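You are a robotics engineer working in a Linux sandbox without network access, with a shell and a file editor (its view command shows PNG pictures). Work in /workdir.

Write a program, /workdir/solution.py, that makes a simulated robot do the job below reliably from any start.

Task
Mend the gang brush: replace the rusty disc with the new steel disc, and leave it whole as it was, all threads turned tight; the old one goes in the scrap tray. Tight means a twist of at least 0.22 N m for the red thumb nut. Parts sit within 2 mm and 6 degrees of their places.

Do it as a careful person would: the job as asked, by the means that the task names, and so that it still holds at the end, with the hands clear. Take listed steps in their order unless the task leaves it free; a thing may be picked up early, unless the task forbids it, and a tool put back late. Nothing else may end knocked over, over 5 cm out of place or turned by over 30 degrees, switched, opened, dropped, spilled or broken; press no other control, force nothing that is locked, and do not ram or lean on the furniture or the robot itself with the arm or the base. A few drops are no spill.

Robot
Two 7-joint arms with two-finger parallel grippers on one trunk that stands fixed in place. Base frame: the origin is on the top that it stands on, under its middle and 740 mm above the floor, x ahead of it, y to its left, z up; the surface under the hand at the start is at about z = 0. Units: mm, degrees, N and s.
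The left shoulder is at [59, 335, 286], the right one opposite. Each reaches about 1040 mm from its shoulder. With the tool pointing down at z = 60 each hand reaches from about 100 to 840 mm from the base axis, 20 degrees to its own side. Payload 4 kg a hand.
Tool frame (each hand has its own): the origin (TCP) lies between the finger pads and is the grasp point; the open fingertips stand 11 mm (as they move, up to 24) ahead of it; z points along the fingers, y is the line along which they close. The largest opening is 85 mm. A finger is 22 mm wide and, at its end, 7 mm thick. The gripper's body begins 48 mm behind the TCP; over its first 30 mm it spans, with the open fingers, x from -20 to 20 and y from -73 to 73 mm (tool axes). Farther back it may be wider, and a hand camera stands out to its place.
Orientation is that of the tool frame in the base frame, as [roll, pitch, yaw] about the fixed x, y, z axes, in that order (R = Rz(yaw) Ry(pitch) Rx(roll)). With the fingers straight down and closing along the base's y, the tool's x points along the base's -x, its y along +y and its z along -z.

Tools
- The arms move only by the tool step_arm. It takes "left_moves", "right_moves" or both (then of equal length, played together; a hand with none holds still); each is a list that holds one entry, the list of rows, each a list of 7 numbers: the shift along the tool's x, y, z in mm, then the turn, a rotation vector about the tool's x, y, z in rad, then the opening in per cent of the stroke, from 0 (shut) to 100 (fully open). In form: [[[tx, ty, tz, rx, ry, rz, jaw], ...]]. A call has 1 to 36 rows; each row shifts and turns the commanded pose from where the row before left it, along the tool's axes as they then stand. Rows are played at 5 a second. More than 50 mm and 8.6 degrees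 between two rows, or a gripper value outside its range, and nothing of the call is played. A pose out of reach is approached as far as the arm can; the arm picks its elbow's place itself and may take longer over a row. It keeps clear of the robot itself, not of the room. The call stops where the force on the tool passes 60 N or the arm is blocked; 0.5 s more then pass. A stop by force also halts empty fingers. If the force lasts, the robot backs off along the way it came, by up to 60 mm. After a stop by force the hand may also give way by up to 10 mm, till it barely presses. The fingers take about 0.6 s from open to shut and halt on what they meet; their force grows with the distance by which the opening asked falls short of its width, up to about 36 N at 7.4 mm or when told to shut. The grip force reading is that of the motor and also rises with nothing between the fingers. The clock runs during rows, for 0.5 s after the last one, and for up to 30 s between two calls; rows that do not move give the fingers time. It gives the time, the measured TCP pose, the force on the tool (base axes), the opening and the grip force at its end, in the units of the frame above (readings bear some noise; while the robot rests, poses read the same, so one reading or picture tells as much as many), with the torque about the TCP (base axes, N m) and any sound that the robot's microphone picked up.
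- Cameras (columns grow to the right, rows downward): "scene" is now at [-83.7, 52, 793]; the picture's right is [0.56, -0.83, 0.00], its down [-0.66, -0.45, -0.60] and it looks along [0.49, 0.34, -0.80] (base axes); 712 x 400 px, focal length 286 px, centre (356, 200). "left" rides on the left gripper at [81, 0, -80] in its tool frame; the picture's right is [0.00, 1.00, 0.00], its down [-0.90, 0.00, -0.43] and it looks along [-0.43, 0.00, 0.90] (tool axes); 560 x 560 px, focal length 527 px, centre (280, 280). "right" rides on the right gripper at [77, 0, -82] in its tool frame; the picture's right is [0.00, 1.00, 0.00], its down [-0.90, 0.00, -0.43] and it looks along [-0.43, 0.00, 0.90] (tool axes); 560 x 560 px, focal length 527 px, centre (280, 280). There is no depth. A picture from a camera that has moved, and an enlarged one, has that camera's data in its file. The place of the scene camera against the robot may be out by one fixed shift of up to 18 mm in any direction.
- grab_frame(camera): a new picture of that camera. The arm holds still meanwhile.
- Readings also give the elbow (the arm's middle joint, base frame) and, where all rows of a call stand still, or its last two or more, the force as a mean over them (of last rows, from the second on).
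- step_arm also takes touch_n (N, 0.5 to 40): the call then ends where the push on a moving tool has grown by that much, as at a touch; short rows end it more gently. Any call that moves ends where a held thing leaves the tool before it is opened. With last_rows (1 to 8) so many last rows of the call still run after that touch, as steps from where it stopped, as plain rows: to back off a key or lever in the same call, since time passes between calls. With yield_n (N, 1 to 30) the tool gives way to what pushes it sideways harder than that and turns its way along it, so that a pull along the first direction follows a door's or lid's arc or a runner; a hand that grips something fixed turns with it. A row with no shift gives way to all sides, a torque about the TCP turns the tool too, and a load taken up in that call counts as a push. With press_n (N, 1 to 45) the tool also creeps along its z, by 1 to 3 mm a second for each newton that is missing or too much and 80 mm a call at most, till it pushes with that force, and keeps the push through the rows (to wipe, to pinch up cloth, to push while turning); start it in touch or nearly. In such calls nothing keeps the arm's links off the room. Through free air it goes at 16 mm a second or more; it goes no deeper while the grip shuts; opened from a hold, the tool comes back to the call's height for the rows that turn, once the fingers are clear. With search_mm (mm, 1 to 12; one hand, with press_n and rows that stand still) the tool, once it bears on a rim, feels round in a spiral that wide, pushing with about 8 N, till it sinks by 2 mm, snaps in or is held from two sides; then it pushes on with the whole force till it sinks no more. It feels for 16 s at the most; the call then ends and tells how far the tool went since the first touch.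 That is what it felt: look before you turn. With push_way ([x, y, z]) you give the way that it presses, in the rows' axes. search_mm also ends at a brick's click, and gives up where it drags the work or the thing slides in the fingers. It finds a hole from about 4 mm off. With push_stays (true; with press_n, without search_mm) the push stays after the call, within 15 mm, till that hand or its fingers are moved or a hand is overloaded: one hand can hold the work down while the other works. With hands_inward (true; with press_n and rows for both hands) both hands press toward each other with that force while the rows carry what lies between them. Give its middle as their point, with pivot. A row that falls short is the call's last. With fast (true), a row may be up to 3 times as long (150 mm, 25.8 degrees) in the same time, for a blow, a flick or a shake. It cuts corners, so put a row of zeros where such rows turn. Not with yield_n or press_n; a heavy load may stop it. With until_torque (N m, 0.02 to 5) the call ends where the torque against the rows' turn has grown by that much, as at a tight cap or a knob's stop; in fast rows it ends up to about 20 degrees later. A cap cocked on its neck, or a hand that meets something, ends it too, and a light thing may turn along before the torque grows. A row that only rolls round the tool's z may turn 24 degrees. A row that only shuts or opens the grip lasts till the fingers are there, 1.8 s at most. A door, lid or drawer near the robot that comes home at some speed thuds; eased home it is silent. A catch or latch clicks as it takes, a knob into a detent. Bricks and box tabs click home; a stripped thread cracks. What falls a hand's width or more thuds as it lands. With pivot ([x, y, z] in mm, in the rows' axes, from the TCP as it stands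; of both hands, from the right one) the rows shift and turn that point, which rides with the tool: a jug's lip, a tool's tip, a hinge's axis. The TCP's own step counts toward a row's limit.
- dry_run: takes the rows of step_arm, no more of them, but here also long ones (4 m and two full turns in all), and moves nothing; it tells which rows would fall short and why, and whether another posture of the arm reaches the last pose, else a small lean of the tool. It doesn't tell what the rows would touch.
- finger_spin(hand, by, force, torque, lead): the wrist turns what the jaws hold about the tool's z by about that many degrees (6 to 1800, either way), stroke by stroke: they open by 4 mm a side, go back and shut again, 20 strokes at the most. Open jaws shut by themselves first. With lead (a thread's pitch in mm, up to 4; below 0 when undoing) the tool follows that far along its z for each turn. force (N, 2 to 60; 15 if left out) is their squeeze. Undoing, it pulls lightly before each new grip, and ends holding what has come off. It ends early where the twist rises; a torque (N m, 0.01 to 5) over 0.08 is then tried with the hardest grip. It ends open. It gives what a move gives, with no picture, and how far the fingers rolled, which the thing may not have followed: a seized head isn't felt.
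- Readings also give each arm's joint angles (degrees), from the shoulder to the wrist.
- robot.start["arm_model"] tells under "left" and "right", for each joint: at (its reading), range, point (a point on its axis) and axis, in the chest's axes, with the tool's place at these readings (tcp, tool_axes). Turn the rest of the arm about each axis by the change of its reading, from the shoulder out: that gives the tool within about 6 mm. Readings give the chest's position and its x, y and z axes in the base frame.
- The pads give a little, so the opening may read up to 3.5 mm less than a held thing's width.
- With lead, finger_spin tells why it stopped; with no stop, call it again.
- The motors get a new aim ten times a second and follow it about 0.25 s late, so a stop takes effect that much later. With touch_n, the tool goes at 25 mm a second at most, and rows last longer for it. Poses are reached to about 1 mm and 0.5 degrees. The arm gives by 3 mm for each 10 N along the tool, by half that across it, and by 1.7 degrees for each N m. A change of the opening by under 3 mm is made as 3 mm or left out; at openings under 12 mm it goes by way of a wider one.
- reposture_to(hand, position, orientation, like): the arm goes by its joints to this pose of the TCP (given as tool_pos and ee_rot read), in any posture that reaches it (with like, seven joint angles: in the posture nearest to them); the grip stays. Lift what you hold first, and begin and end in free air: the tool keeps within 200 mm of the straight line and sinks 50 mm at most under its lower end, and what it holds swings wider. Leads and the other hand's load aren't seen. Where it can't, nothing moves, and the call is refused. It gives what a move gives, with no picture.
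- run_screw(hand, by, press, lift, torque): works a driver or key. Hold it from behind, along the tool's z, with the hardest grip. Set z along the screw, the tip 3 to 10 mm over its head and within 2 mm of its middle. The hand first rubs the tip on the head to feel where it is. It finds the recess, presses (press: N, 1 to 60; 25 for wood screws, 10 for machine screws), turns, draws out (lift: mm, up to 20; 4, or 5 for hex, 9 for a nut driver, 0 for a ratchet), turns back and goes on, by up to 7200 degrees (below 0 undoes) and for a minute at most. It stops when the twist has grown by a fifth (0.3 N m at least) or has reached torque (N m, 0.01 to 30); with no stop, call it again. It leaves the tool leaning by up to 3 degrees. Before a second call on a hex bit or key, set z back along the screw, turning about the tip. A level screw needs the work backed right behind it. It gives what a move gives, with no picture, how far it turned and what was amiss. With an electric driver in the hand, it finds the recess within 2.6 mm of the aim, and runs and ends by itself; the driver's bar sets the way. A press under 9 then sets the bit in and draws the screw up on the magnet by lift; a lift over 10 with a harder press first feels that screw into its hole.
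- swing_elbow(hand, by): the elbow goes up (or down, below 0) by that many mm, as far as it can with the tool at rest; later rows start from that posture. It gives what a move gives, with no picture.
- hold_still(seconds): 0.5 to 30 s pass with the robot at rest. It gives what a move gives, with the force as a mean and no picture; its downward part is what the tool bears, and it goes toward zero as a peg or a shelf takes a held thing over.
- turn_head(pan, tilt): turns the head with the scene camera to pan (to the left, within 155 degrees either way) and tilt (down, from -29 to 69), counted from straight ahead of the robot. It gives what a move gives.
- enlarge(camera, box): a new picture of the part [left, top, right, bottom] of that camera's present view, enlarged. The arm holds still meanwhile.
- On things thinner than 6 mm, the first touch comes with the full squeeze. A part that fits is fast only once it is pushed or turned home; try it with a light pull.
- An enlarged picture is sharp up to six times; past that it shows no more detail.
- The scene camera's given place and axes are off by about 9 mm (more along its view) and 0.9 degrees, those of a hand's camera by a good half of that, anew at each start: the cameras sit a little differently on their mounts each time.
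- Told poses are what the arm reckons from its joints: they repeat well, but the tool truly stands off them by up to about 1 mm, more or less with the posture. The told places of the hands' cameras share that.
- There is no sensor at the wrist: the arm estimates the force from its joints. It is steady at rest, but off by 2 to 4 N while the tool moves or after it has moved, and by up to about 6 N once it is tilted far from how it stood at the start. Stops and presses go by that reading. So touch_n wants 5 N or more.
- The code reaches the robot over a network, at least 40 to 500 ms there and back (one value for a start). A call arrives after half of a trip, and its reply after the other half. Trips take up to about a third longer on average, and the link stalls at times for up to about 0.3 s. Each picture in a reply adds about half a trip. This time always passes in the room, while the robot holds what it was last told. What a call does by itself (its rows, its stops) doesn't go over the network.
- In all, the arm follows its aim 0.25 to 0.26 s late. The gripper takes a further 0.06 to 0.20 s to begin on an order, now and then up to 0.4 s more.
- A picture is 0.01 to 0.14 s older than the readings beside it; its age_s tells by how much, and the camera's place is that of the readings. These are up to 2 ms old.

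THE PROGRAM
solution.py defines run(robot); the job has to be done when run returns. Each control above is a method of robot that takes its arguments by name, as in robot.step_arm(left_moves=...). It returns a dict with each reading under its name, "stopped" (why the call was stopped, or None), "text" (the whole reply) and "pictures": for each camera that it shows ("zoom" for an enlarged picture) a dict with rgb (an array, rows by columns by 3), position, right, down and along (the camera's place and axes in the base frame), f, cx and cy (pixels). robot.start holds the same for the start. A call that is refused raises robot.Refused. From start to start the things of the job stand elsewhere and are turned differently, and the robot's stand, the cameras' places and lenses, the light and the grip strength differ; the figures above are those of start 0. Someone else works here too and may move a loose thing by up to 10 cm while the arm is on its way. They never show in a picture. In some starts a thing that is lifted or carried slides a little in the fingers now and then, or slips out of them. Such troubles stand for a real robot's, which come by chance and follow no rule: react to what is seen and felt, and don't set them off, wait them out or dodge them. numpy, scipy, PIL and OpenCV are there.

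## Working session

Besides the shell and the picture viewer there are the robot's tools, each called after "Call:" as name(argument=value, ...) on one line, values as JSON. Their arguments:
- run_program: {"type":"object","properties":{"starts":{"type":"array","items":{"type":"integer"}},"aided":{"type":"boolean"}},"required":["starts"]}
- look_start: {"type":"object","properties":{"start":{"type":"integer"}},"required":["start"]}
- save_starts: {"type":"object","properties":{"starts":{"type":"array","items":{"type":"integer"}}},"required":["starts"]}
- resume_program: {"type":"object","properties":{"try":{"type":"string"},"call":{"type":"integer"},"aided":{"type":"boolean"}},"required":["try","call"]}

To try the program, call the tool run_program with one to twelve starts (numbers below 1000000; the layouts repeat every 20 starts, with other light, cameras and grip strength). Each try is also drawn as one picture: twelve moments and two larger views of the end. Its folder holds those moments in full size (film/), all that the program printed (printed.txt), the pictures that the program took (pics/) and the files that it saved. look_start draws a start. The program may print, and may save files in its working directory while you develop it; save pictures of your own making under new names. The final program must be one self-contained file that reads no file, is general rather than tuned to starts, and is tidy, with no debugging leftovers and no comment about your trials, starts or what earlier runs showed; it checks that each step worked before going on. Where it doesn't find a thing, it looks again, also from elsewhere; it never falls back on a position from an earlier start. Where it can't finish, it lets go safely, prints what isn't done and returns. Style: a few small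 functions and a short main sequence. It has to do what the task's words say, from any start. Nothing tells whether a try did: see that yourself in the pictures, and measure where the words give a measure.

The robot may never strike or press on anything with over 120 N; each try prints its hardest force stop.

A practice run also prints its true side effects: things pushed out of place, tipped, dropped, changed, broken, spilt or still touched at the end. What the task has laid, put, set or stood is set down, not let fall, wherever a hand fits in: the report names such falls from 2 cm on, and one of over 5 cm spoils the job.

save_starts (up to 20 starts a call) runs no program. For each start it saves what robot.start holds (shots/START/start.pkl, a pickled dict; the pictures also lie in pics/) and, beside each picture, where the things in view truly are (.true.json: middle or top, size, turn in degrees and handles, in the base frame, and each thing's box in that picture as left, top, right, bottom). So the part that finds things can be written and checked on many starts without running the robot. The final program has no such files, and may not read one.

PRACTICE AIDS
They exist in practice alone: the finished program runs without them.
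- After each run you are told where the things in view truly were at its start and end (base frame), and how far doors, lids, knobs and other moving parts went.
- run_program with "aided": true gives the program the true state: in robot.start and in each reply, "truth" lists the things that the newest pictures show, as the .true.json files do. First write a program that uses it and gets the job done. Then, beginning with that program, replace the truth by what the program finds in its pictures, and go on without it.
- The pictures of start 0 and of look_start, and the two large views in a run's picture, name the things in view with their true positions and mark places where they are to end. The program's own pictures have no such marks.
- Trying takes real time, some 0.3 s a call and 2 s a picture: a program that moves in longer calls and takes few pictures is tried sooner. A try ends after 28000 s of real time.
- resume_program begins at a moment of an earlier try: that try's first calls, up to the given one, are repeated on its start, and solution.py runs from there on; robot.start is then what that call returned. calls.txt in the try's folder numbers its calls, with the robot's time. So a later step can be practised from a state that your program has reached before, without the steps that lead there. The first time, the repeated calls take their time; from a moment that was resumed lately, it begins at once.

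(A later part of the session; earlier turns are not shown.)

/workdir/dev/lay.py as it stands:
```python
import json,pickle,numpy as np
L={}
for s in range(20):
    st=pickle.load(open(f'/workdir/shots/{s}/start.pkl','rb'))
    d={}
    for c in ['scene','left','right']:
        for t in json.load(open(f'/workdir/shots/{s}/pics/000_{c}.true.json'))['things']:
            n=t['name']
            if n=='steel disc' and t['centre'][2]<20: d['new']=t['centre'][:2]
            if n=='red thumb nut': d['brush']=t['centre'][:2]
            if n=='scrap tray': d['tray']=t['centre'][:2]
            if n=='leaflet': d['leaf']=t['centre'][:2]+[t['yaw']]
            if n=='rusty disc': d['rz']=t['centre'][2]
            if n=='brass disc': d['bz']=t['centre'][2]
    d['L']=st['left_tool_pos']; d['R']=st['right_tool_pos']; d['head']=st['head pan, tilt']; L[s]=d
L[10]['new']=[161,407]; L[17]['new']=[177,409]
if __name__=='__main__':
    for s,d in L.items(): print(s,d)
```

View /workdir/runs/024_start4/film.png

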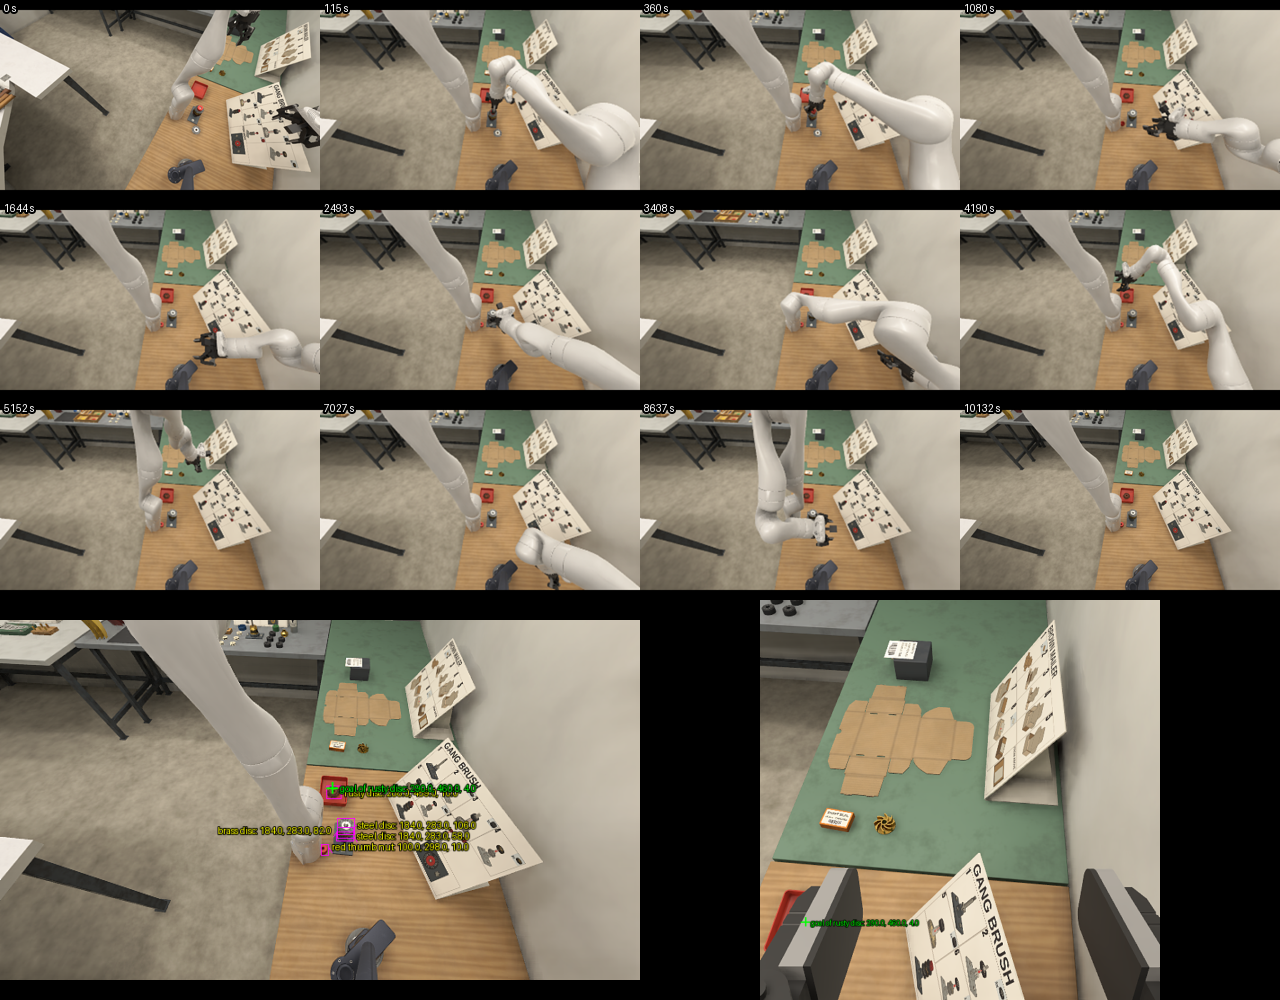

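```bash
cd /workdir && ls && wc -l src/*.py && cat src/a_head.py src/c_arm.py
```

```text
dev
mk.sh
mkdev.sh
pics
runs
shots
solution.py
src
start0
tab.py
  113 src/a_head.py
  136 src/b_vis.py
  109 src/c_arm.py
  147 src/d_plan.py
  362 src/e_job.py
  867 total
"""Mend the gang brush: undo the nut, unstack, swap the rusty disc for the new one, restack, tighten."""
from collections import namedtuple
from contextlib import suppress
from dataclasses import dataclass

import cv2
import numpy as np
from numpy.linalg import norm
from scipy import ndimage
from scipy.optimize import minimize
from scipy.signal import fftconvolve
from scipy.spatial.transform import Rotation

UP = np.array([0., 0., 1.])
LEAN = 40        # leaning so far, the hand clears the spindle and its camera is straight over the grip
HOVER = 180      # height of the TCP between moves
PLAY = 12        # how much wider than a part the fingers open
TIP = 127        # height of the spindle's tip
SEATS = (52, 64, 76, 88, 100, 112)    # heights of the undersides: discs and spacers in turn, then the nut
PERCH = 121      # where the loose nut's underside rests on the tip
PITCH = 1.5
STROKES = 50     # more than the whole thread takes
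TWIST = 0.35     # N m: well over the 0.22 asked for, and under what makes the fingers slip
REST = {'left': (-135, 15, 0, 60, 0, 60, 0), 'right': (50, 0, 0, 60, 0, 60, 0)}

Shape = namedtuple('Shape', 'width height rings')    # rings: radii of the edges on its upper face
DISC = Shape(55, 12, (14.6, 7.25))
SPACER = Shape(24, 12, (11.9, 7.25))
NUT = Shape(34, 20, (16.5, 5))
SPINDLE = Shape(12, 0, (4,))
PLATE = np.array([55, 32])                           # half sides of the brush's foot
TRAY = np.array([65, 55])
TINTS = {'grey': (-.05, -.03), 'brass': (.15, .6), 'rusty': (.28, .14), 'red': (.8, .06)}

Plan = namedtuple('Plan', 'arm posture heading lean sweep merit', defaults=[0, 0, 0, 0])


@dataclass(eq=False)
class Part:
    name: str
    shape: Shape
    colour: str
    seat: float               # height of its underside on the finished brush
    place: str = 'spindle'    # or 'bench', 'tray', 'hand', 'lost'
    at: np.ndarray = None     # middle of its underside


class Setback(Exception):
    """A step did not work out."""


class Moved(Setback):
    """A part is no longer where it was left."""


# ---------------------------------------------------------------- geometry

def level(xy, z):
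    return np.array([xy[0], xy[1], z], float)


def direction(degrees):
    angle = np.radians(degrees)
    return np.stack([np.cos(angle), np.sin(angle), 0 * angle], -1)


def tool_axes(heading, lean):
    """Orientation of a hand whose fingers lean from straight down toward the heading."""
    angles = np.stack(np.broadcast_arrays(heading, 180 - lean), -1)
    return Rotation.from_euler('ZY', angles, degrees=True).as_matrix() * [-1, -1, 1]


def finger_reach(opening):
    """How far the fingertips stand ahead of the TCP; they swing on 57 mm links."""
    return -29 + 53 * np.sqrt(1 - ((opening / 2 - 5) / 57) ** 2)


def grip_offset(shape, heading, lean):
    """From a part's underside to the TCP of a grip whose pads end just above that underside."""
    reach, (cos, sin, _) = finger_reach(shape.width), direction(lean)
    return (shape.height / 2 - 3.5 + 11 * sin + reach * cos) * UP - (reach - 10) * sin * direction(heading)


def hand_balls(opening):
    """Balls (x, y, z, radius) that enclose the hand and wrist, in the tool frame."""
    side, end = opening / 2, finger_reach(opening - PLAY)
    half = [(x, side + 3.5, end - 3, 3.5) for x in (-8, 0, 8)]
    half += [(-4, side + 5, end - 17, 8), (4, side + 5, end - 17, 8), (0, side + 12, end - 42, 15),
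             (0, 42 + side / 4, -62, 21), (0, 10, -85, 36), (52, 25, -148, 23)]
    middle = [(-44, 0, -105, 25), (78, 0, -98, 30)] + [(0, 0, z, 46) for z in (-130, -180, -230, -280)]
    return np.array(half + [(x, -y, z, r) for x, y, z, r in half] + middle)


def block(xy, top, radius=0, half=(0, 0), yaw=0):
    """An upright obstacle: a rectangle with these half sides, grown by the radius."""
    return (*xy[:2], *direction(yaw)[:2], *half, radius, top)


TRUNK = [block((0, 0), 60, 55), block((-33, 0), 90, 15, (92, 18)), block((-25, 0), 350, 22, (25, 0)),
         block((-95, 0), 850, 28, (45, 0))]
WALLS = [block((380, -380), 2000, half=(2000, 100), yaw=45), block((-340, -340), 2000, half=(100, 2000), yaw=45)]


def gap(points, blocks):
    """Distance from each point to the nearest block, below zero inside one."""
    x, y, cos, sin, long, wide, radius, top = np.transpose(blocks)
    dx, dy, above = points[..., :1] - x, points[..., 1:2] - y, points[..., 2:] - top

    def both(a, b):
        return np.hypot(np.maximum(a, 0), np.maximum(b, 0)) + np.minimum(np.maximum(a, b), 0)
    return both(both(abs(dx * cos + dy * sin) - long, abs(dy * cos - dx * sin) - wide) - radius, above).min(-1)


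# ---------------------------------------------------------------- the arms

class Arm:
    """One arm: its kinematics and its plain moves."""

    def __init__(self, robot, hand):
        self.robot, self.hand, self.reply = robot, hand, robot.start
        model, chest = robot.start['arm_model'][hand], np.array(robot.start['chest position'])
        self.zero, self.range, self.axis = (np.array(model[key]) for key in ('at', 'range', 'axis'))
        self.point, self.tcp, self.axes = model['point'] + chest, model['tcp'] + chest, np.transpose(model['tool_axes'])
        self.opening, self.aim = 85, self.pose()
        self.mount = calibrate(robot.start['pictures'][hand], *self.aim, self.read('opening'))
        self.station = None    # how it takes hold on the spindle
        self.spindle = None    # where it sees the spindle from there

    def read(self, name):
        return np.array(self.reply[f'{self.hand}_{name}'])

    def pose(self):
        return self.read('tool_pos'), Rotation.from_euler('xyz', self.read('ee_rot'), degrees=True).as_matrix()

    def holds(self, part):
        return -5 < self.read('opening') - part.shape.width < 4

    def view(self):
        picture = self.robot.grab_frame(camera=self.hand)['pictures'][self.hand]
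        if self.mount is None and self.opening:
            self.mount = calibrate(picture, *self.pose(), self.read('opening'))
        return View(picture, self.mount)

    def forward(self, postures):
        """Places of the seven joints and the TCP, and the tool's axes."""
        axes, shift, places = np.eye(3), np.zeros(3), []
        for i, point in enumerate(self.point):
            places.append(axes @ point + shift)
            turn = np.multiply.outer(postures[..., i] - self.zero[i], self.axis[i])
            axes = axes @ Rotation.from_rotvec(turn, degrees=True).as_matrix()
            shift = places[-1] - axes @ point
        return np.stack(np.broadcast_arrays(*places, axes @ self.tcp + shift), -2), axes @ self.axes

    def postures(self, tcp, axes, flip):
        """Joint angles that reach these poses with the elbow up; flip (1 or -1) picks the wrist's side."""
        straight, rest = self.forward(np.zeros(7))
        upper, fore, hand = np.diff(straight[1::2, 2])
        x, y, z = (tcp - hand * axes[..., 2] - level(straight[0], straight[1, 2])).T
        bend = np.arccos(np.clip((x * x + y * y + z * z - upper ** 2 - fore ** 2) / (2 * upper * fore), -1, 1))
        tilt = np.arctan2(np.hypot(x, y), z) - np.arctan2(fore * np.sin(bend), upper + fore * np.cos(bend))
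        swing, way = np.arctan2(y, x), self.axis[0, 2]
        forearm = Rotation.from_euler('ZY', np.column_stack([swing, tilt + bend]))
        wrist = (forearm.inv() * Rotation.from_matrix(axes @ rest.T)).as_euler('ZYZ')
        wrist = (wrist + (flip < 0) * np.array([np.pi, 0, np.pi])) * [-way, flip, -way]
        return (np.degrees(np.column_stack([swing * way, tilt, 0 * x, bend, wrist])) + 180) % 360 - 180

    def clearance(self, postures, balls, blocks):
        """Least distance between the blocks and the forearm, wrist and hand."""
        places, axes = self.forward(postures)
        hand = places[:, 7:] + balls[:, :3] @ axes.transpose(0, 2, 1)
        forearm = np.linspace(places[:, 3], places[:, 5], 6, axis=1)
        return np.minimum((gap(hand, blocks) - balls[:, 3]).min(1), gap(forearm, blocks).min(1) - 55)

    def call(self, tool, **args):
        try:
            self.reply = getattr(self.robot, tool)(**args)
        except self.robot.Refused as why:
            raise Setback(f'{tool} was refused: {why}') from None
        if self.reply['stopped']:
            self.aim = self.pose()
        return self.reply['stopped']

    def slide(self, goal, axes=None, stride=40, **guard):
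        """Move the TCP along a straight line; tells whether something stopped it."""
        start, before = self.aim
        axes = before if axes is None else axes
        turn = Rotation.from_matrix(before.T @ axes).as_rotvec()
        n = min(int(max(norm(goal - start) / stride, norm(turn) / .14)) + 1, 36)
        steps = (goal - start) / n @ (before @ Rotation.from_rotvec(np.outer(range(n), turn / n)).as_matrix())
        rows = [[*step.tolist(), *(turn / n).tolist(), self.opening / .85] for step in steps]
        if self.call('step_arm', **{f'{self.hand}_moves': [rows]}, **guard):
            return True
        if norm(self.pose()[0] - goal) > 10:
            self.aim = self.pose()
            raise Setback(f'the {self.hand} hand fell short')
        self.aim = goal, axes
        return False

    def rise(self, z, **guard):
        return self.slide(level(self.aim[0], z), **guard)

    def grip(self, opening):
        self.opening = opening
        self.slide(self.aim[0])

    def swing(self, posture, most=70):
        """Go by the joints, in hops short enough to keep to the straight line between the postures."""
        start = self.read('joint angles')
        for hop in np.linspace(start, posture, int(abs(posture - start).max() / most) + 2)[1:]:
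            places, axes = self.forward(hop)
            try:
                stopped = self.call('reposture_to', hand=self.hand, position=places[7].tolist(), like=hop.tolist(),
                                    orientation=Rotation.from_matrix(axes).as_euler('xyz', degrees=True).tolist())
            except Setback:
                if most < 15:
                    raise
                return self.swing(posture, most / 2)
            if stopped:
                raise Setback(stopped)
            self.aim = places[7], axes
```

```bash
cd /workdir && cat src/d_plan.py src/e_job.py
```

```text
# ---------------------------------------------------------------- planning

class Bench:
    """What is known of the work place, and the choice of ways through it."""

    def __init__(self, robot):
        self.robot = robot
        self.arms = [Arm(robot, 'right'), Arm(robot, 'left')]    # the one at work comes first
        self.parts, self.leaflet = [], []
        self.top = self.spots = None                             # points of the bench top: all, and those with room round them
        self.brush = self.plate_yaw = self.tray = self.tray_yaw = None
        self.current, self.failed = None, []                     # the plan in use, and those that led to a setback
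        self.gauge = None                                        # a slanting look at the tight nut: its plan and what it saw

    def map(self, view):
        """Lay out the bench from the scene camera; gives the likeliest place of a loose disc."""
        step = 4
        points = sheet(np.array([250, 250, 0]), 600, step)
        tint, seen = view.tints(points), view.sees(points)
        tint -= np.median(tint[seen & (abs(norm(points, axis=2) - 140) < 40)], 0)
        wood = ndimage.binary_opening(seen & (abs(tint) < .08).all(2), iterations=2)
        wood &= largest(ndimage.binary_dilation(wood, iterations=10))
        top = hull(wood)
        pale = ndimage.binary_fill_holes(top & ~wood & (abs(tint[..., 0] + .12) < .12))
        leaflet = largest(ndimage.binary_opening(pale, iterations=12))
        leaflet = pale & ndimage.binary_dilation(leaflet, iterations=40, mask=pale)
        nut = points[lone_patch(tint[..., 0] > .3, top & ~leaflet, 44 / step)]
        self.brush = level(nut + (view.at - nut) * TIP / view.at[2], 0)
        self.tray, self.tray_yaw, _ = find_tray(view, self.brush, 400)
        self.leaflet = leaflet_blocks(points[leaflet], self.brush)
        room = step * ndimage.distance_transform_edt(wood)
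        self.top, self.spots = (points[::5, ::5][mask[::5, ::5]] for mask in (top, room > 50))
        return points[lone_patch(~wood, top & ~leaflet & (gap(points, TRUNK) > 50), DISC.width / step)]

    def blocks(self, arm, target=None):
        """The obstacles for an arm; whatever stands at the target is the work itself, not an obstacle."""
        things = [block(part.at, part.at[2] + part.shape.height, part.shape.width / 2)
                  for part in self.parts if part.place in ('bench', 'tray')]
        if self.brush is not None:
            stack = min((part.seat for part in self.parts if part.seat and part.place in ('bench', 'hand')), default=140)
            things += [block(self.brush, stack, DISC.width / 2), block(self.brush, TIP + 5, SPINDLE.width)]
        things = [thing for thing in things if target is None or norm(thing[:2] - target[:2]) > 10]
        for other in self.arms:
            things += [block(other.point[0], 340 if other is arm else 700, 50), block(other.point[0], 215, 56)]
        if self.plate_yaw is not None:
            things.append(block(self.brush, 8, half=PLATE, yaw=self.plate_yaw))
        if self.tray is not None:
            for side in range(4):
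                yaw, (out, along) = self.tray_yaw + 90 * side, np.roll(TRAY, side)
                things.append(block(self.tray + (out - 2) * direction(yaw), 30, 2, (0, along - 2), yaw))
        return things + self.leaflet + TRUNK + WALLS

    def plan(self, arm, shape, at, lean=LEAN, sweep=0, back=0):
        """The best way to come straight down on a part (or short of it by back) and roll there by sweep, or None."""
        rolls = np.linspace(0, sweep, abs(sweep) // 10 + 1)
        share, roll = np.transpose([(1, 0), (.7, 0), (.4, 0), (.15, 0)] + [(0, roll) for roll in rolls])
        headings = np.arange(0, 360, 10)
        stages = (headings[:, None] + roll).ravel()
        tcp = at + grip_offset(shape, stages, lean) - back * direction(stages)
        tcp[:, 2] += np.resize(share, len(tcp)) * (HOVER - tcp[:, 2])
        blocks, plans = self.blocks(arm, at), []
        for flip in (1, -1):
            postures = arm.postures(tcp, tool_axes(stages, lean), flip)
            clear = arm.clearance(postures, hand_balls(shape.width + PLAY), blocks).reshape(len(headings), -1).min(1)
            for heading, room, way in zip(headings, clear, postures.reshape(len(headings), -1, 7)):
                slack = min((way - arm.range[:, 0]).min(), (arm.range[:, 1] - way).min(), way[:, 3].min() - 15)
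                whirl = abs(np.diff(way, axis=0)).max()
                if room > 1 and slack > 1 and whirl < 60:
                    travel = abs(way[0] - arm.read('joint angles')).max()
                    failures = sum(bad.arm is arm and abs(bad.posture - way[0]).max() < 30 for bad in self.failed)
                    bend = 35 if at[2] > TIP else min(abs(way[:, 5]).min(), 35)
                    merit = min(room, 20) + min(slack, 10) + bend / 1.5 + abs(sweep) / 3 - travel / 7 - 12 * failures
                    plans.append(Plan(arm, way[0], heading, lean, sweep, merit))
        return self.best(plans)

    def best(self, plans):
        """The best of the plans there are; a change of arms counts against one."""
        return max(filter(None, plans), key=lambda plan: plan.merit - 15 * (plan.arm is not self.arms[0]), default=None)

    def plan_for(self, arm, place, part=None):
        """How this arm would take hold of a part, or let go of it, on the spindle, in the tray or where it lies."""
        if place == 'spindle':
            arm.station = arm.station or self.plan(arm, DISC, level(self.brush, SEATS[0]))
            return arm.station
        return self.plan(arm, part.shape, part.at if place == part.place else self.tray)

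    def spin_plan(self, way):
        """How to take the nut from above, with room to roll it down (1) or up (-1)."""
        return self.best(self.plan(arm, NUT, level(self.brush, SEATS[-1]), 0, -sweep * way)
                         for arm in self.arms for sweep in (70, 100, 130, 160))

    def parking(self, arm, part, lean, goal):
        """A free spot where this arm can leave a part, and whence an arm can take it on to the goal."""
        takers = [other for other in self.arms if self.plan_for(other, 'tray' if goal == 'tray' else 'spindle', part)]
        others = [block(other.at, 20, other.shape.width / 2) for other in self.parts if other.place == 'bench']
        others += [block(self.tray, 30, half=TRAY, yaw=self.tray_yaw), block(self.brush, 8, max(PLATE) - 15)]
        free = [spot for spot in self.spots if gap(spot, others) > part.shape.width / 2 + 35]
        choices = []
        for spot in sorted(free, key=lambda spot: norm(spot - self.brush)):
            plan = self.plan(arm, part.shape, spot, lean)
            onward = plan and self.best(self.plan(other, part.shape, spot) for other in takers)
            if onward:
                merit = plan.merit + onward.merit - 15 * (onward.arm is not arm)
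                choices.append((merit - norm(spot - self.brush) / 8, plan, spot))
            if len(choices) == 25:
                break
        return max(choices, key=lambda choice: choice[0])[1:] if choices else (None, None)

    def route(self, arm, end):
        """Stops on a short way to a posture that keeps clear of things: straight, over the top, or round."""
        start, blocks = arm.read('joint angles'), self.blocks(arm)
        balls = np.vstack([hand_balls(85), (0, 0, 0, DISC.width / 2)])
        at_ends = min(arm.clearance(np.array([start, end]), balls, blocks).min(), 20)
        detours = np.random.default_rng(0).normal((0, -10, 0, 0, 0, 0, 0), (15, 10, 0, 20, 20, 20, 20), (150, 2, 7))
        detours[:5] = np.outer((0, -6, -12, -24, -40), np.eye(7)[1])[:, None]
        choices = []
        for detour in detours:
            stops = np.clip([start, start + detour[0], end + detour[1], end], *(arm.range + [1, -1]).T)
            path = np.linspace(stops[:-1], stops[1:], 20, axis=1).reshape(-1, 7)
            tcp = arm.forward(path)[0][:, 7]
            room = min(arm.clearance(path, balls, blocks).min(), tcp[:, 2].min() - 120, at_ends)
            if not detour.any() and room > at_ends - 4:
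                return [end]
            length = norm(np.diff(tcp, axis=0), axis=1).sum()
            if room > min(at_ends - 3, 2):
                choices.append((room - length / 40 - abs(detour).max() / 10, stops[1:] if detour.any() else [end]))
        if not choices:
            raise Setback(f'no clear way for the {arm.hand} arm')
        return max(choices, key=lambda choice: choice[0])[1]

    def travel(self, plan):
        """Swing an arm to where its plan begins, once the other has made room; gives that arm."""
        if plan is None:
            raise Setback('no arm gets there')
        if plan.arm is not self.arms[0]:
            self.rest()
            self.arms.reverse()
        self.current = plan
        for stop in self.route(plan.arm, plan.posture):
            plan.arm.swing(stop)
        return plan.arm

    def rest(self):
        arm = self.arms[0]
        self.travel(Plan(arm, np.array(REST[arm.hand])))


# ---------------------------------------------------------------- looking

def look_at(bench, target, back, arms=None):
    """A picture of a place from above, taken from that far back, or None if no arm gets there."""
    plan = bench.best(bench.plan(arm, DISC, level(target, HOVER - 25), back=back) for arm in arms or bench.arms)
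    try:
        return bench.travel(plan).view()
    except Setback:
        return None


def sight(bench, view, part, reach):
    """Tells whether the view shows the part within reach of where it should be, and notes its place."""
    others = [other.at for other in bench.parts if other is not part and other.place in ('bench', 'tray')]
    top = view and find(view, part.shape, part.colour, part.at + part.shape.height * UP, reach, others)
    if top is not None:
        part.at = level(top, part.at[2])
    return top is not None


def search(bench, part):
    """Sweep the bench with a hand camera, from where the part should be outward, till two views agree on it."""
    near = part.at
    for back in (100, 30):
        unseen = bench.top[norm(bench.top - near, axis=1) < 450]
        while len(unseen):
            part.at = level(unseen[norm(unseen - near, axis=1).argmin()], near[2])
            unseen = unseen[norm((unseen - part.at)[:, :2], axis=1) > 100]
            if sight(bench, look_at(bench, part.at, back), part, 170) and sight(bench, look_at(bench, part.at, 0), part, 10):
                return
    raise Setback(f'the {part.name} is nowhere to be seen')


def inspect_tray(bench, arms=None):
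    """Measure the tray with a hand camera, from elsewhere if not all of it shows."""
    for back in (130, 100, 160, 70):
        view = look_at(bench, bench.tray, back, arms)
        if view:
            bench.tray, bench.tray_yaw, half = find_tray(view, bench.tray, 200)
            if abs(half - TRAY).max() < 6:
                return
    raise Setback('no view shows the whole tray')


def note_resting_place(bench, part):
    in_tray = gap(part.at, [block(bench.tray, 99, half=TRAY, yaw=bench.tray_yaw)]) < -10
    on_foot = gap(part.at, [block(bench.brush, 99, half=PLATE, yaw=bench.plate_yaw)]) < 0
    part.place, part.at = 'tray' if in_tray else 'bench', level(part.at, bench.tray[2] if in_tray else 8 * on_foot)


def find_again(bench, part):
    """Look for a lost part on the spindle, then on the bench."""
    bench.arms[0].grip(DISC.width + PLAY)
    near, part.at = part.at, level(bench.brush, PERCH if part.shape == NUT else part.seat)
    if part.seat and sight(bench, look_at(bench, bench.brush, 0), part, 3):
        part.place = 'spindle'
        return
    part.at = level(near, 0)
    search(bench, part)
    note_resting_place(bench, part)


def identify(bench, seat):
    """The part that lies on top of the stack, at this height."""
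    shape, colours = (SPACER, ['grey']) if SEATS.index(seat) % 2 else (DISC, ['grey', 'brass', 'rusty'])
    for back in (0, 10, 20):
        view = look_at(bench, bench.brush, back)
        for colour in colours:
            part = Part(f"{colour} {'disc' if shape == DISC else 'spacer'}", shape, colour, seat, at=level(bench.brush, seat))
            if sight(bench, view, part, 4):
                bench.parts.append(part)
                return part
    raise Setback(f'the part at height {seat} is not as expected')


def overview(bench):
    """Swing both arms out of the scene camera's way and map the bench; gives that camera's view."""
    for arm in bench.arms:
        arm.rise(max(arm.aim[0][2], 340))
    for arm in bench.arms[::-1]:
        arm.swing(np.array(REST[arm.hand]))
    for pan, tilt in ((50, 58), (25, 52), (75, 62)):
        bench.robot.turn_head(pan=pan, tilt=tilt)
        scene = View(bench.robot.grab_frame(camera='scene')['pictures']['scene'])
        with suppress(Setback):
            bench.map(scene)
            return scene
    raise Setback('the scene camera does not show the work')


def survey(bench):
    """Find the nut, the tray and the new disc; the nut's place also sets the scene camera's map right."""
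    scene = overview(bench)
    if (plan := bench.spin_plan(-1)) and plan.arm is not bench.arms[0]:
        bench.arms.reverse()
    nut = Part('nut', NUT, 'red', SEATS[-1], at=level(bench.brush, SEATS[-1]))
    search(bench, nut)
    scene.at += level(nut.at - bench.brush, 0)
    new = Part('new disc', DISC, 'grey', None, 'bench', bench.map(scene))
    bench.brush = level(nut.at, 0)
    bench.plate_yaw = find_plate_yaw(bench.arms[0].view(), bench.brush)
    if sight(bench, look_at(bench, bench.brush, 100), nut, 10):
        bench.gauge = bench.current, nut.at
    inspect_tray(bench)
    search(bench, new)
    bench.parts += [nut, new]
    return nut, new


def sits_low(bench, nut):
    """Tells whether the same slanting look as at first shows the nut at the same height."""
    if bench.gauge is None:
        return nut.at[2] < nut.seat + 2
    plan, first = bench.gauge
    top = find(bench.travel(plan).view(), NUT, nut.colour, first + NUT.height * UP, 10)
    return top is not None and norm((top - first)[:2]) < 1.5


# ---------------------------------------------------------------- handling

def take(bench, part, plan):
    """Come down on a part, steering by two looks on the way, and lift it."""
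    arm = bench.travel(plan)
    offset, axes = grip_offset(part.shape, plan.heading, LEAN), tool_axes(plan.heading, LEAN)
    arm.grip(part.shape.width + PLAY)
    planned = part.at
    for height, reach in ((HOVER, 130), (part.at[2] + offset[2] + 45, 15)):
        arm.slide(level(part.at + offset, height), axes)
        if part.place == 'spindle':
            sight(bench, arm.view(), part, 3)
        elif not sight(bench, arm.view(), part, reach):
            part.place = 'lost'
            raise Moved('it is not where it was')
        if norm(part.at - planned) > 6:
            raise Moved('it has moved')
    arm.slide(level(part.at + offset, height))
    if arm.slide(part.at + offset, stride=5, touch_n=9) and arm.aim[0][2] > part.at[2] + offset[2] + 3:
        raise Setback('something is in the way of the hand')
    arm.grip(0)
    lift(arm, part)


def lift(arm, part):
    part.place = 'hand'
    if not arm.holds(part) or arm.rise(HOVER, stride=15) or not arm.holds(part):
        raise Setback('the fingers do not hold it')


def lower(arm, part, offset, at, touch_n, early):
    """Feel the held part down to its place, let go and rise; it may touch that much early."""
    goal = at + offset
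    touched = arm.slide(goal - 12 * UP, stride=3.5, touch_n=touch_n)
    if not arm.holds(part) or not touched or arm.aim[0][2] > goal[2] + early:
        raise Setback('it did not come down on its place')
    arm.grip(part.shape.width + PLAY)
    part.place, part.at = 'lost', at
    arm.rise(HOVER)


def set_down(bench, part, plan, spot):
    arm = bench.travel(plan)
    offset = grip_offset(part.shape, plan.heading, plan.lean)
    arm.slide(level(spot + offset, spot[2] + offset[2] + 40), tool_axes(plan.heading, plan.lean))
    lower(arm, part, offset, spot, touch_n=7, early=10)
    if not sight(bench, arm.view(), part, 25):
        raise Setback('it is not where it was put')
    note_resting_place(bench, part)


def park(bench, part, goal):
    plan, spot = bench.parking(bench.arms[0], part, bench.current.lean, goal)
    if plan:
        bench.spots = bench.spots[norm(bench.spots - spot, axis=1) > 30]
    set_down(bench, part, plan, spot)


def scrap(bench, part):
    inspect_tray(bench, bench.arms[:1])
    set_down(bench, part, bench.plan_for(bench.arms[0], 'tray', part), bench.tray)
    inspect_tray(bench)
    note_resting_place(bench, part)


def measure_spindle(bench, arm):
    """See the spindle's tip from where parts will be lined up with it, so that the camera's errors cancel."""
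    heading = bench.travel(arm.station).station.heading
    arm.grip(DISC.width + PLAY)
    arm.slide(level(bench.brush, TIP + 6) + grip_offset(DISC, heading, LEAN), tool_axes(heading, LEAN))
    arm.spindle = find(arm.view(), SPINDLE, None, level(bench.brush, TIP), 4)
    arm.rise(HOVER)
    if arm.spindle is None:
        raise Setback('the spindle does not show')


def thread_on(bench, part):
    """Line the held part's hole up with the spindle by eye and slide it down."""
    arm = bench.travel(bench.arms[0].station)
    offset = grip_offset(part.shape, arm.station.heading, LEAN)
    arm.slide(level(arm.spindle, TIP + 20) + offset, tool_axes(arm.station.heading, LEAN))
    if arm.rise(TIP + 6 + offset[2], stride=5, touch_n=9):
        raise Setback('it hangs too low in the fingers')
    for _ in range(6):
        top = find(arm.view(), part.shape, part.colour, arm.pose()[0] - offset + part.shape.height * UP, 12)
        if top is None:
            raise Setback('it does not lie level in the fingers')
        error = level(arm.spindle - top, 0)
        if norm(error) < .6:
            break
        arm.slide(arm.aim[0] + .75 * error)
    seat = level(arm.spindle, PERCH if part.shape == NUT else part.seat)
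    lower(arm, part, level(arm.aim[0] - seat, offset[2]), seat, touch_n=11, early=4)
    if not sight(bench, arm.view(), part, 4):
        raise Setback('it is not on the spindle')
    part.place = 'spindle'


def stroke(bench, nut, way):
    """Take the nut from above and turn it down (1) or up (-1) as far as the wrist has room; tells what stopped it."""
    plan = bench.spin_plan(way)
    arm = bench.travel(plan)
    arm.grip(NUT.width + PLAY)
    goal = level(bench.brush, nut.at[2]) + grip_offset(NUT, 0, 0)
    arm.slide(level(goal, HOVER), tool_axes(plan.heading, 0))
    if arm.slide(goal, stride=5, touch_n=9):
        raise Setback('something is in the way of the hand')
    room = abs(arm.reply.get(f"{arm.hand} joints allow a turn about the tool's z of", (360, 360))[way < 0]) - 20
    if room < 30:
        raise Setback('the wrist has no room to roll')
    limit = {'torque': TWIST} if way > 0 else {}
    stopped = arm.call('finger_spin', hand=arm.hand, by=way * min(abs(plan.sweep), room), lead=way * PITCH, force=25, **limit)
    arm.aim, rolled = arm.pose(), arm.reply.get('fingers rolled', 0)
    if arm.read('opening') < NUT.width - 5:
        nut.place = 'lost'
        raise Setback('the fingers did not meet it')
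    bench.brush = level(arm.aim[0], 0)
    nut.at = level(bench.brush, np.clip(nut.at[2] - PITCH * rolled / 360, nut.seat, PERCH))
    if 'come off' in (stopped or ''):
        arm.opening = 0
        lift(arm, nut)
    else:
        arm.grip(NUT.width + PLAY)
        arm.rise(HOVER)
    return stopped or ''


def unscrew(bench, nut):
    for _ in range(STROKES):
        if 'come off' in stroke(bench, nut, -1):
            return
    raise Setback('it does not come off')


# ---------------------------------------------------------------- the job

def carry(bench, part, goal):
    """Take a part up, and on to the tray or the spindle if the same arm gets there."""
    picks = [bench.plan_for(arm, part.place, part) for arm in bench.arms]
    direct = goal != 'bench' and bench.best(pick for pick in picks if pick and bench.plan_for(pick.arm, goal, part))
    if not direct:
        return take(bench, part, bench.best(picks))
    if goal == 'spindle' and direct.arm.spindle is None:
        return measure_spindle(bench, direct.arm)
    take(bench, part, direct)
    (scrap if goal == 'tray' else thread_on)(bench, part)


def regroup(bench, part, why):
    """After a setback, get the hand clear and take stock."""
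    print(f'{part.name}: {why}')
    arm = bench.arms[0]
    if part.place == 'hand' and not arm.holds(part):
        part.place, part.at = 'lost', level(arm.pose()[0], 0)
        arm.grip(part.shape.width + PLAY)
    elif not isinstance(why, Moved):
        bench.failed.append(bench.current)
        if bench.current is arm.station:
            arm.station = arm.spindle = None
    arm.rise(max(arm.aim[0][2], HOVER))


def shift(bench, part, goal):
    """Bring a part to the bench, the tray or the spindle, from wherever it gets to on the way."""
    for _ in range(24):
        if part.place == goal:
            return
        try:
            if part.place == 'lost':
                find_again(bench, part)
            elif part.place == 'hand':
                park(bench, part, goal)
            elif part.place == 'spindle' and part.shape == NUT:
                unscrew(bench, part)
            else:
                carry(bench, part, goal)
        except Setback as why:
            regroup(bench, part, why)
    raise Setback(f'the {part.name} did not get to the {goal}')


def run_down(bench, nut):
    """Turn the nut down till two grips in a row find it tight; tells whether it then sits on the stack."""
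    tight = 0
    for _ in range(STROKES):
        try:
            tight = tight + 1 if 'rose to the torque' in stroke(bench, nut, 1) else 0
            if tight == 2:
                return sits_low(bench, nut)
        except Setback as why:
            regroup(bench, nut, why)
            shift(bench, nut, 'spindle')
    return False


def fasten(bench, nut):
    """Put the nut on and tighten it; one that binds high up is taken off and started anew."""
    for again in range(3):
        if again:
            shift(bench, nut, 'bench')
        shift(bench, nut, 'spindle')
        if run_down(bench, nut):
            return
    raise Setback('the nut did not come tight on the stack')


def unstack(bench):
    """Lay the parts aside down to the rusty disc; gives that, and the others from the lowest up."""
    aside = []
    for seat in SEATS[-2::-1]:
        part = identify(bench, seat)
        if part.colour == 'rusty':
            return part, aside
        shift(bench, part, 'bench')
        aside.insert(0, part)
    raise Setback('no disc looks rusty')


def withdraw(bench):
    """Lay down whatever is still held and take the arm away."""
    for part in bench.parts:
        if part.place == 'hand':
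            shift(bench, part, 'bench')
    bench.rest()


def run(robot):
    bench = Bench(robot)
    try:
        nut, new = survey(bench)
        shift(bench, nut, 'bench')
        rusty, aside = unstack(bench)
        shift(bench, rusty, 'tray')
        new.seat, rusty.seat = rusty.seat, None
        for part in [new] + aside:
            shift(bench, part, 'spindle')
        fasten(bench, nut)
        print('The brush is mended.')
    except Setback as why:
        print(f'Not done: {why}.', *(f'{part.name}: {part.place};' for part in bench.parts))
    try:
        withdraw(bench)
    except Setback as why:
        print(f'The arm is not back at rest: {why}.')
```

```bash
cd /workdir && cat src/b_vis.py; cat mk.sh mkdev.sh; cat dev/p2.py
```

```text
# ---------------------------------------------------------------- pictures

class View:
    """A picture with its camera's pose, corrected by a shift (mm) and a turn (rad / 100) in its own axes."""

    def __init__(self, picture, mount=None):
        mount = np.zeros(6) if mount is None else mount
        axes = np.column_stack([picture['right'], picture['down'], picture['along']])
        self.at = picture['position'] + axes @ mount[:3]
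        self.axes = axes @ Rotation.from_rotvec(mount[3:] / 100).as_matrix()
        self.rgb, self.f, self.middle = picture['rgb'], picture['f'], np.array([picture['cx'], picture['cy']]) - .5

    def pixels(self, points):
        ray = (points - self.at) @ self.axes
        return self.middle + self.f * ray[..., :2] / np.maximum(ray[..., 2:], 1)

    def colours(self, points):
        """Log colours at a sheet of points."""
        pixels = self.pixels(points).astype('f4')
        return np.log(cv2.remap(self.rgb, pixels, None, cv2.INTER_LINEAR, borderMode=cv2.BORDER_REPLICATE) + np.float32(15))

    def tints(self, points):
        """Log ratios of red to green and of green to blue, which hardly change with the light."""
        return -np.diff(cv2.GaussianBlur(self.colours(points), (0, 0), 1))

    def sees(self, points):
        pixels = self.pixels(points)
        return ((pixels > 0) & (pixels < self.rgb.shape[1::-1])).all(-1)


def sheet(middle, reach, step):
    """A level square of points."""
    count = int(reach / step)
    y, x = np.mgrid[-count:count + 1, -count:count + 1] * step
    return middle + np.dstack([x, y, 0 * x])


def calibrate(picture, tcp, axes, opening):
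    """The correction of a hand camera's pose that puts the fingertips' outline where the picture shows it."""
    side, end = opening / 2, finger_reach(opening)
    edges = [edge for way in (-1, 1) for t in np.linspace(0, 1, 12) for edge in (
        (9.4, way * (side + 2 + 3.5 * t), end - 1.6, .7, 0, .7),
        (6 - 12 * t, way * side, end, 0, -way, 0),
        (-11, way * side, end - 6 - 12 * t, 0, -way, 0))]
    points, outward = tcp + np.array(edges)[:, :3] @ axes.T, np.array(edges)[:, 3:] @ axes.T
    light = cv2.GaussianBlur(np.log(picture['rgb'].max(2) + np.float32(10)), (0, 0), 1)

    def contrast(view, places, spread):
        outer, inner = (ndimage.map_coordinates(light, view.pixels(places + way * outward).T[::-1], order=1)
                        for way in (spread, -spread))
        return np.tanh(1.5 * (outer - inner)).mean(0)

    told = View(picture)
    shifts = np.mgrid[-21:22:1.5, -14:15, -21:22:1.5].reshape(3, -1).T @ axes.T
    mount = np.r_[shifts[contrast(told, points - shifts[:, None], 1.2).argmax()] @ told.axes, 0, 0, 0]
    for spread in (.7, .3):
        simplex = mount + np.vstack([np.zeros(6), spread * np.eye(6)])
        mount = minimize(lambda m: .002 * m[3:] @ m[3:] - contrast(View(picture, m), points, spread), mount,
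                         method='Nelder-Mead', options={'initial_simplex': simplex, 'xatol': .02}).x
    return mount if contrast(View(picture, mount), points, 1.2) > .5 else None


def find(view, shape, colour, near, reach, others=()):
    """The middle of a round part's upper face, within reach of near and at its height, or None."""
    step = .8 * (view.at[2] - near[2]) / view.f
    points = sheet(near, reach + shape.width / 2, step)
    colours = cv2.GaussianBlur(view.colours(points), (0, 0), 1.2)
    dy, dx = np.gradient(colours, axis=(0, 1))
    edges = ((dx + 1j * dy) ** 2).sum(2) / ((dx * dx + dy * dy).sum(2) + .035 ** 2)
    spokes = sheet(0, shape.width / 2 + 4 * step, step) @ [1, 1j, 0]

    def round_mean(image, radius, phase=0):
        """Mean on the circle round each point; of edges, with phase 2: 1 if they run along it, -1 if across."""
        ring = np.exp(-.5 * ((abs(spokes) - radius) / step) ** 2)
        return fftconvolve(image, ring / ring.sum() * np.exp(-1j * phase * np.angle(spokes)), 'same').real

    away, body = norm(points - near, axis=2), .38 * shape.width
    score = np.mean([round_mean(edges, radius, 2) for radius in shape.rings], 0) - .15 * (away > 12)
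    score *= view.sees(points) & (away <= reach)
    if shape == DISC:      # its bristles run outward
        score *= round_mean(edges, body, 2) < -.12
    if shape == SPACER:    # it is black, unlike a disc's hub
        score *= round_mean(colours.mean(2), body) < np.log(.7 * np.median(view.rgb.max(2)))
    if colour:
        tint = np.dstack([round_mean(layer, body) for layer in cv2.split(view.tints(points))])
        score *= norm(tint - TINTS[colour], axis=2) == np.min([norm(tint - each, axis=2) for each in TINTS.values()], 0)
    for other in others:
        score *= norm(points[..., :2] - other[:2], axis=2) > 15
    return points.reshape(-1, 3)[score.argmax()] if score.max() > .45 else None


def largest(mask):
    labels = ndimage.label(mask)[0]
    return mask & (labels == np.bincount(labels.ravel(), mask.ravel()).argmax())


def hull(mask):
    if not mask.any():
        return mask
    return cv2.fillConvexPoly(np.zeros_like(mask, 'u1'), cv2.convexHull(cv2.findNonZero(mask.astype('u1'))), 1) > 0


def lone_patch(mask, within, size):
    """Index of the patch of about that many pixels across that stands most on its own."""
    inner, outer = (ndimage.uniform_filter(mask * 1., int(share * size) | 1) for share in (.8, 1.8))
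    return np.unravel_index((within * inner * (1 - outer) ** 2).argmax(), mask.shape)


def find_tray(view, near, reach):
    """Middle, yaw and half sides of what is seen of the tray, which is red at both its foot and its rim."""
    points = sheet(level(near, 0), reach, 2)
    red = largest(view.sees(points) & (view.tints(points)[..., 0] > .5) & (view.tints(points + 30 * UP)[..., 0] > .5))
    if not red.any():
        raise Setback('the scrap tray is not in view')
    middle, sides, yaw = cv2.minAreaRect(points[red][:, :2].astype('f4'))
    return level(middle, 4), yaw + 90 * (sides[0] < sides[1]), np.sort(sides)[::-1] / 2


def find_plate_yaw(view, brush):
    """The yaw at which the brush's foot would cover the least bare wood."""
    points = sheet(level(brush, 8), norm(PLATE), 1)
    wood = points[view.tints(points).sum(2) > .2]
    return min(range(0, 180, 3), key=lambda yaw: (gap(wood, [block(brush, 20, half=PLATE, yaw=yaw)]) < 0).sum())


def leaflet_blocks(outline, brush):
    """Steps that enclose the standing leaflet; the long side of its outline next to the brush is its foot."""
    corners = cv2.approxPolyDP(cv2.convexHull(outline[:, :2].astype('f4')), 12, True)[:, 0]
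    sides = [(a, b) for a, b in zip(corners, np.roll(corners, -1, 0)) if norm(b - a) > 250]
    if not sides:
        return []
    a, b = min(sides, key=lambda side: norm(np.mean(side, 0) - brush[:2]))
    yaw = np.degrees(np.arctan2(*(b - a)[::-1]))
    return [block(level(a + b, 0) / 2 + (96 + z / 4) * direction(yaw + 90), z + 55, 10, (norm(b - a) / 2, 96 - z / 4), yaw)
            for z in range(0, 260, 53)]

#!/bin/sh
# mk.sh extra-files... : assemble solution.py
cd /workdir; cat src/a_head.py src/b_vis.py src/c_arm.py src/d_plan.py src/e_job.py "$@" > solution.py
#!/bin/sh
cd /workdir; sh mk.sh dev/log.py "$@"
sed -i 's/^    return points.reshape(-1, 3)\[score.argmax()\] if score.max/    globals()["_score"] = [score.max()]\n&/' solution.py
import sys; sys.path.insert(0,'/workdir')
from solution import *
import pickle,time
from lay import L
np.set_printoptions(precision=0,suppress=True,linewidth=200)
class Fake:
    def __init__(s,st): s.start=st
def leaflet(mid,yaw):
    n=direction(yaw-90)
    return [block(level(mid,0)-n*z/4,z+55,10,(210,96.5-z/4),yaw) for z in range(0,260,53)]
def make(s,new=None,lay=None):
    d=lay or L[s]; b=Bench(Fake(pickle.load(open(f'/workdir/shots/{s}/start.pkl','rb'))))
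    b.brush=level(d['brush'],0); b.plate_yaw=b.tray_yaw=45; b.tray=b.brush+[106,177,4]; b.leaflet=leaflet(d['leaf'][:2],d['leaf'][2])
    b.parts=[Part('new',DISC,'grey',None,'bench',level(new or d.get('new',(150,470)),0))]
    return b
def show(p): return '        -            |' if p is None else '%s%3d%+4d m%2.0f %3d %4d|'%(p.arm.hand[0],p.heading,p.sweep,p.merit,*p.posture[5:])
if __name__=='__main__':
  for s in range(20):
    b=make(s); t=time.time(); new=b.parts[0]
    print('%2d'%s,b.brush[:2],'off',show(b.spin_plan(-1)),'on',show(b.spin_plan(1)),'sta',*[show(b.plan_for(a,'spindle')) for a in b.arms],'tray',*[show(b.plan_for(a,'tray',new)) for a in b.arms],'new',*[show(b.plan_for(a,'bench',new)) for a in b.arms],'%.2f'%(time.time()-t))
```

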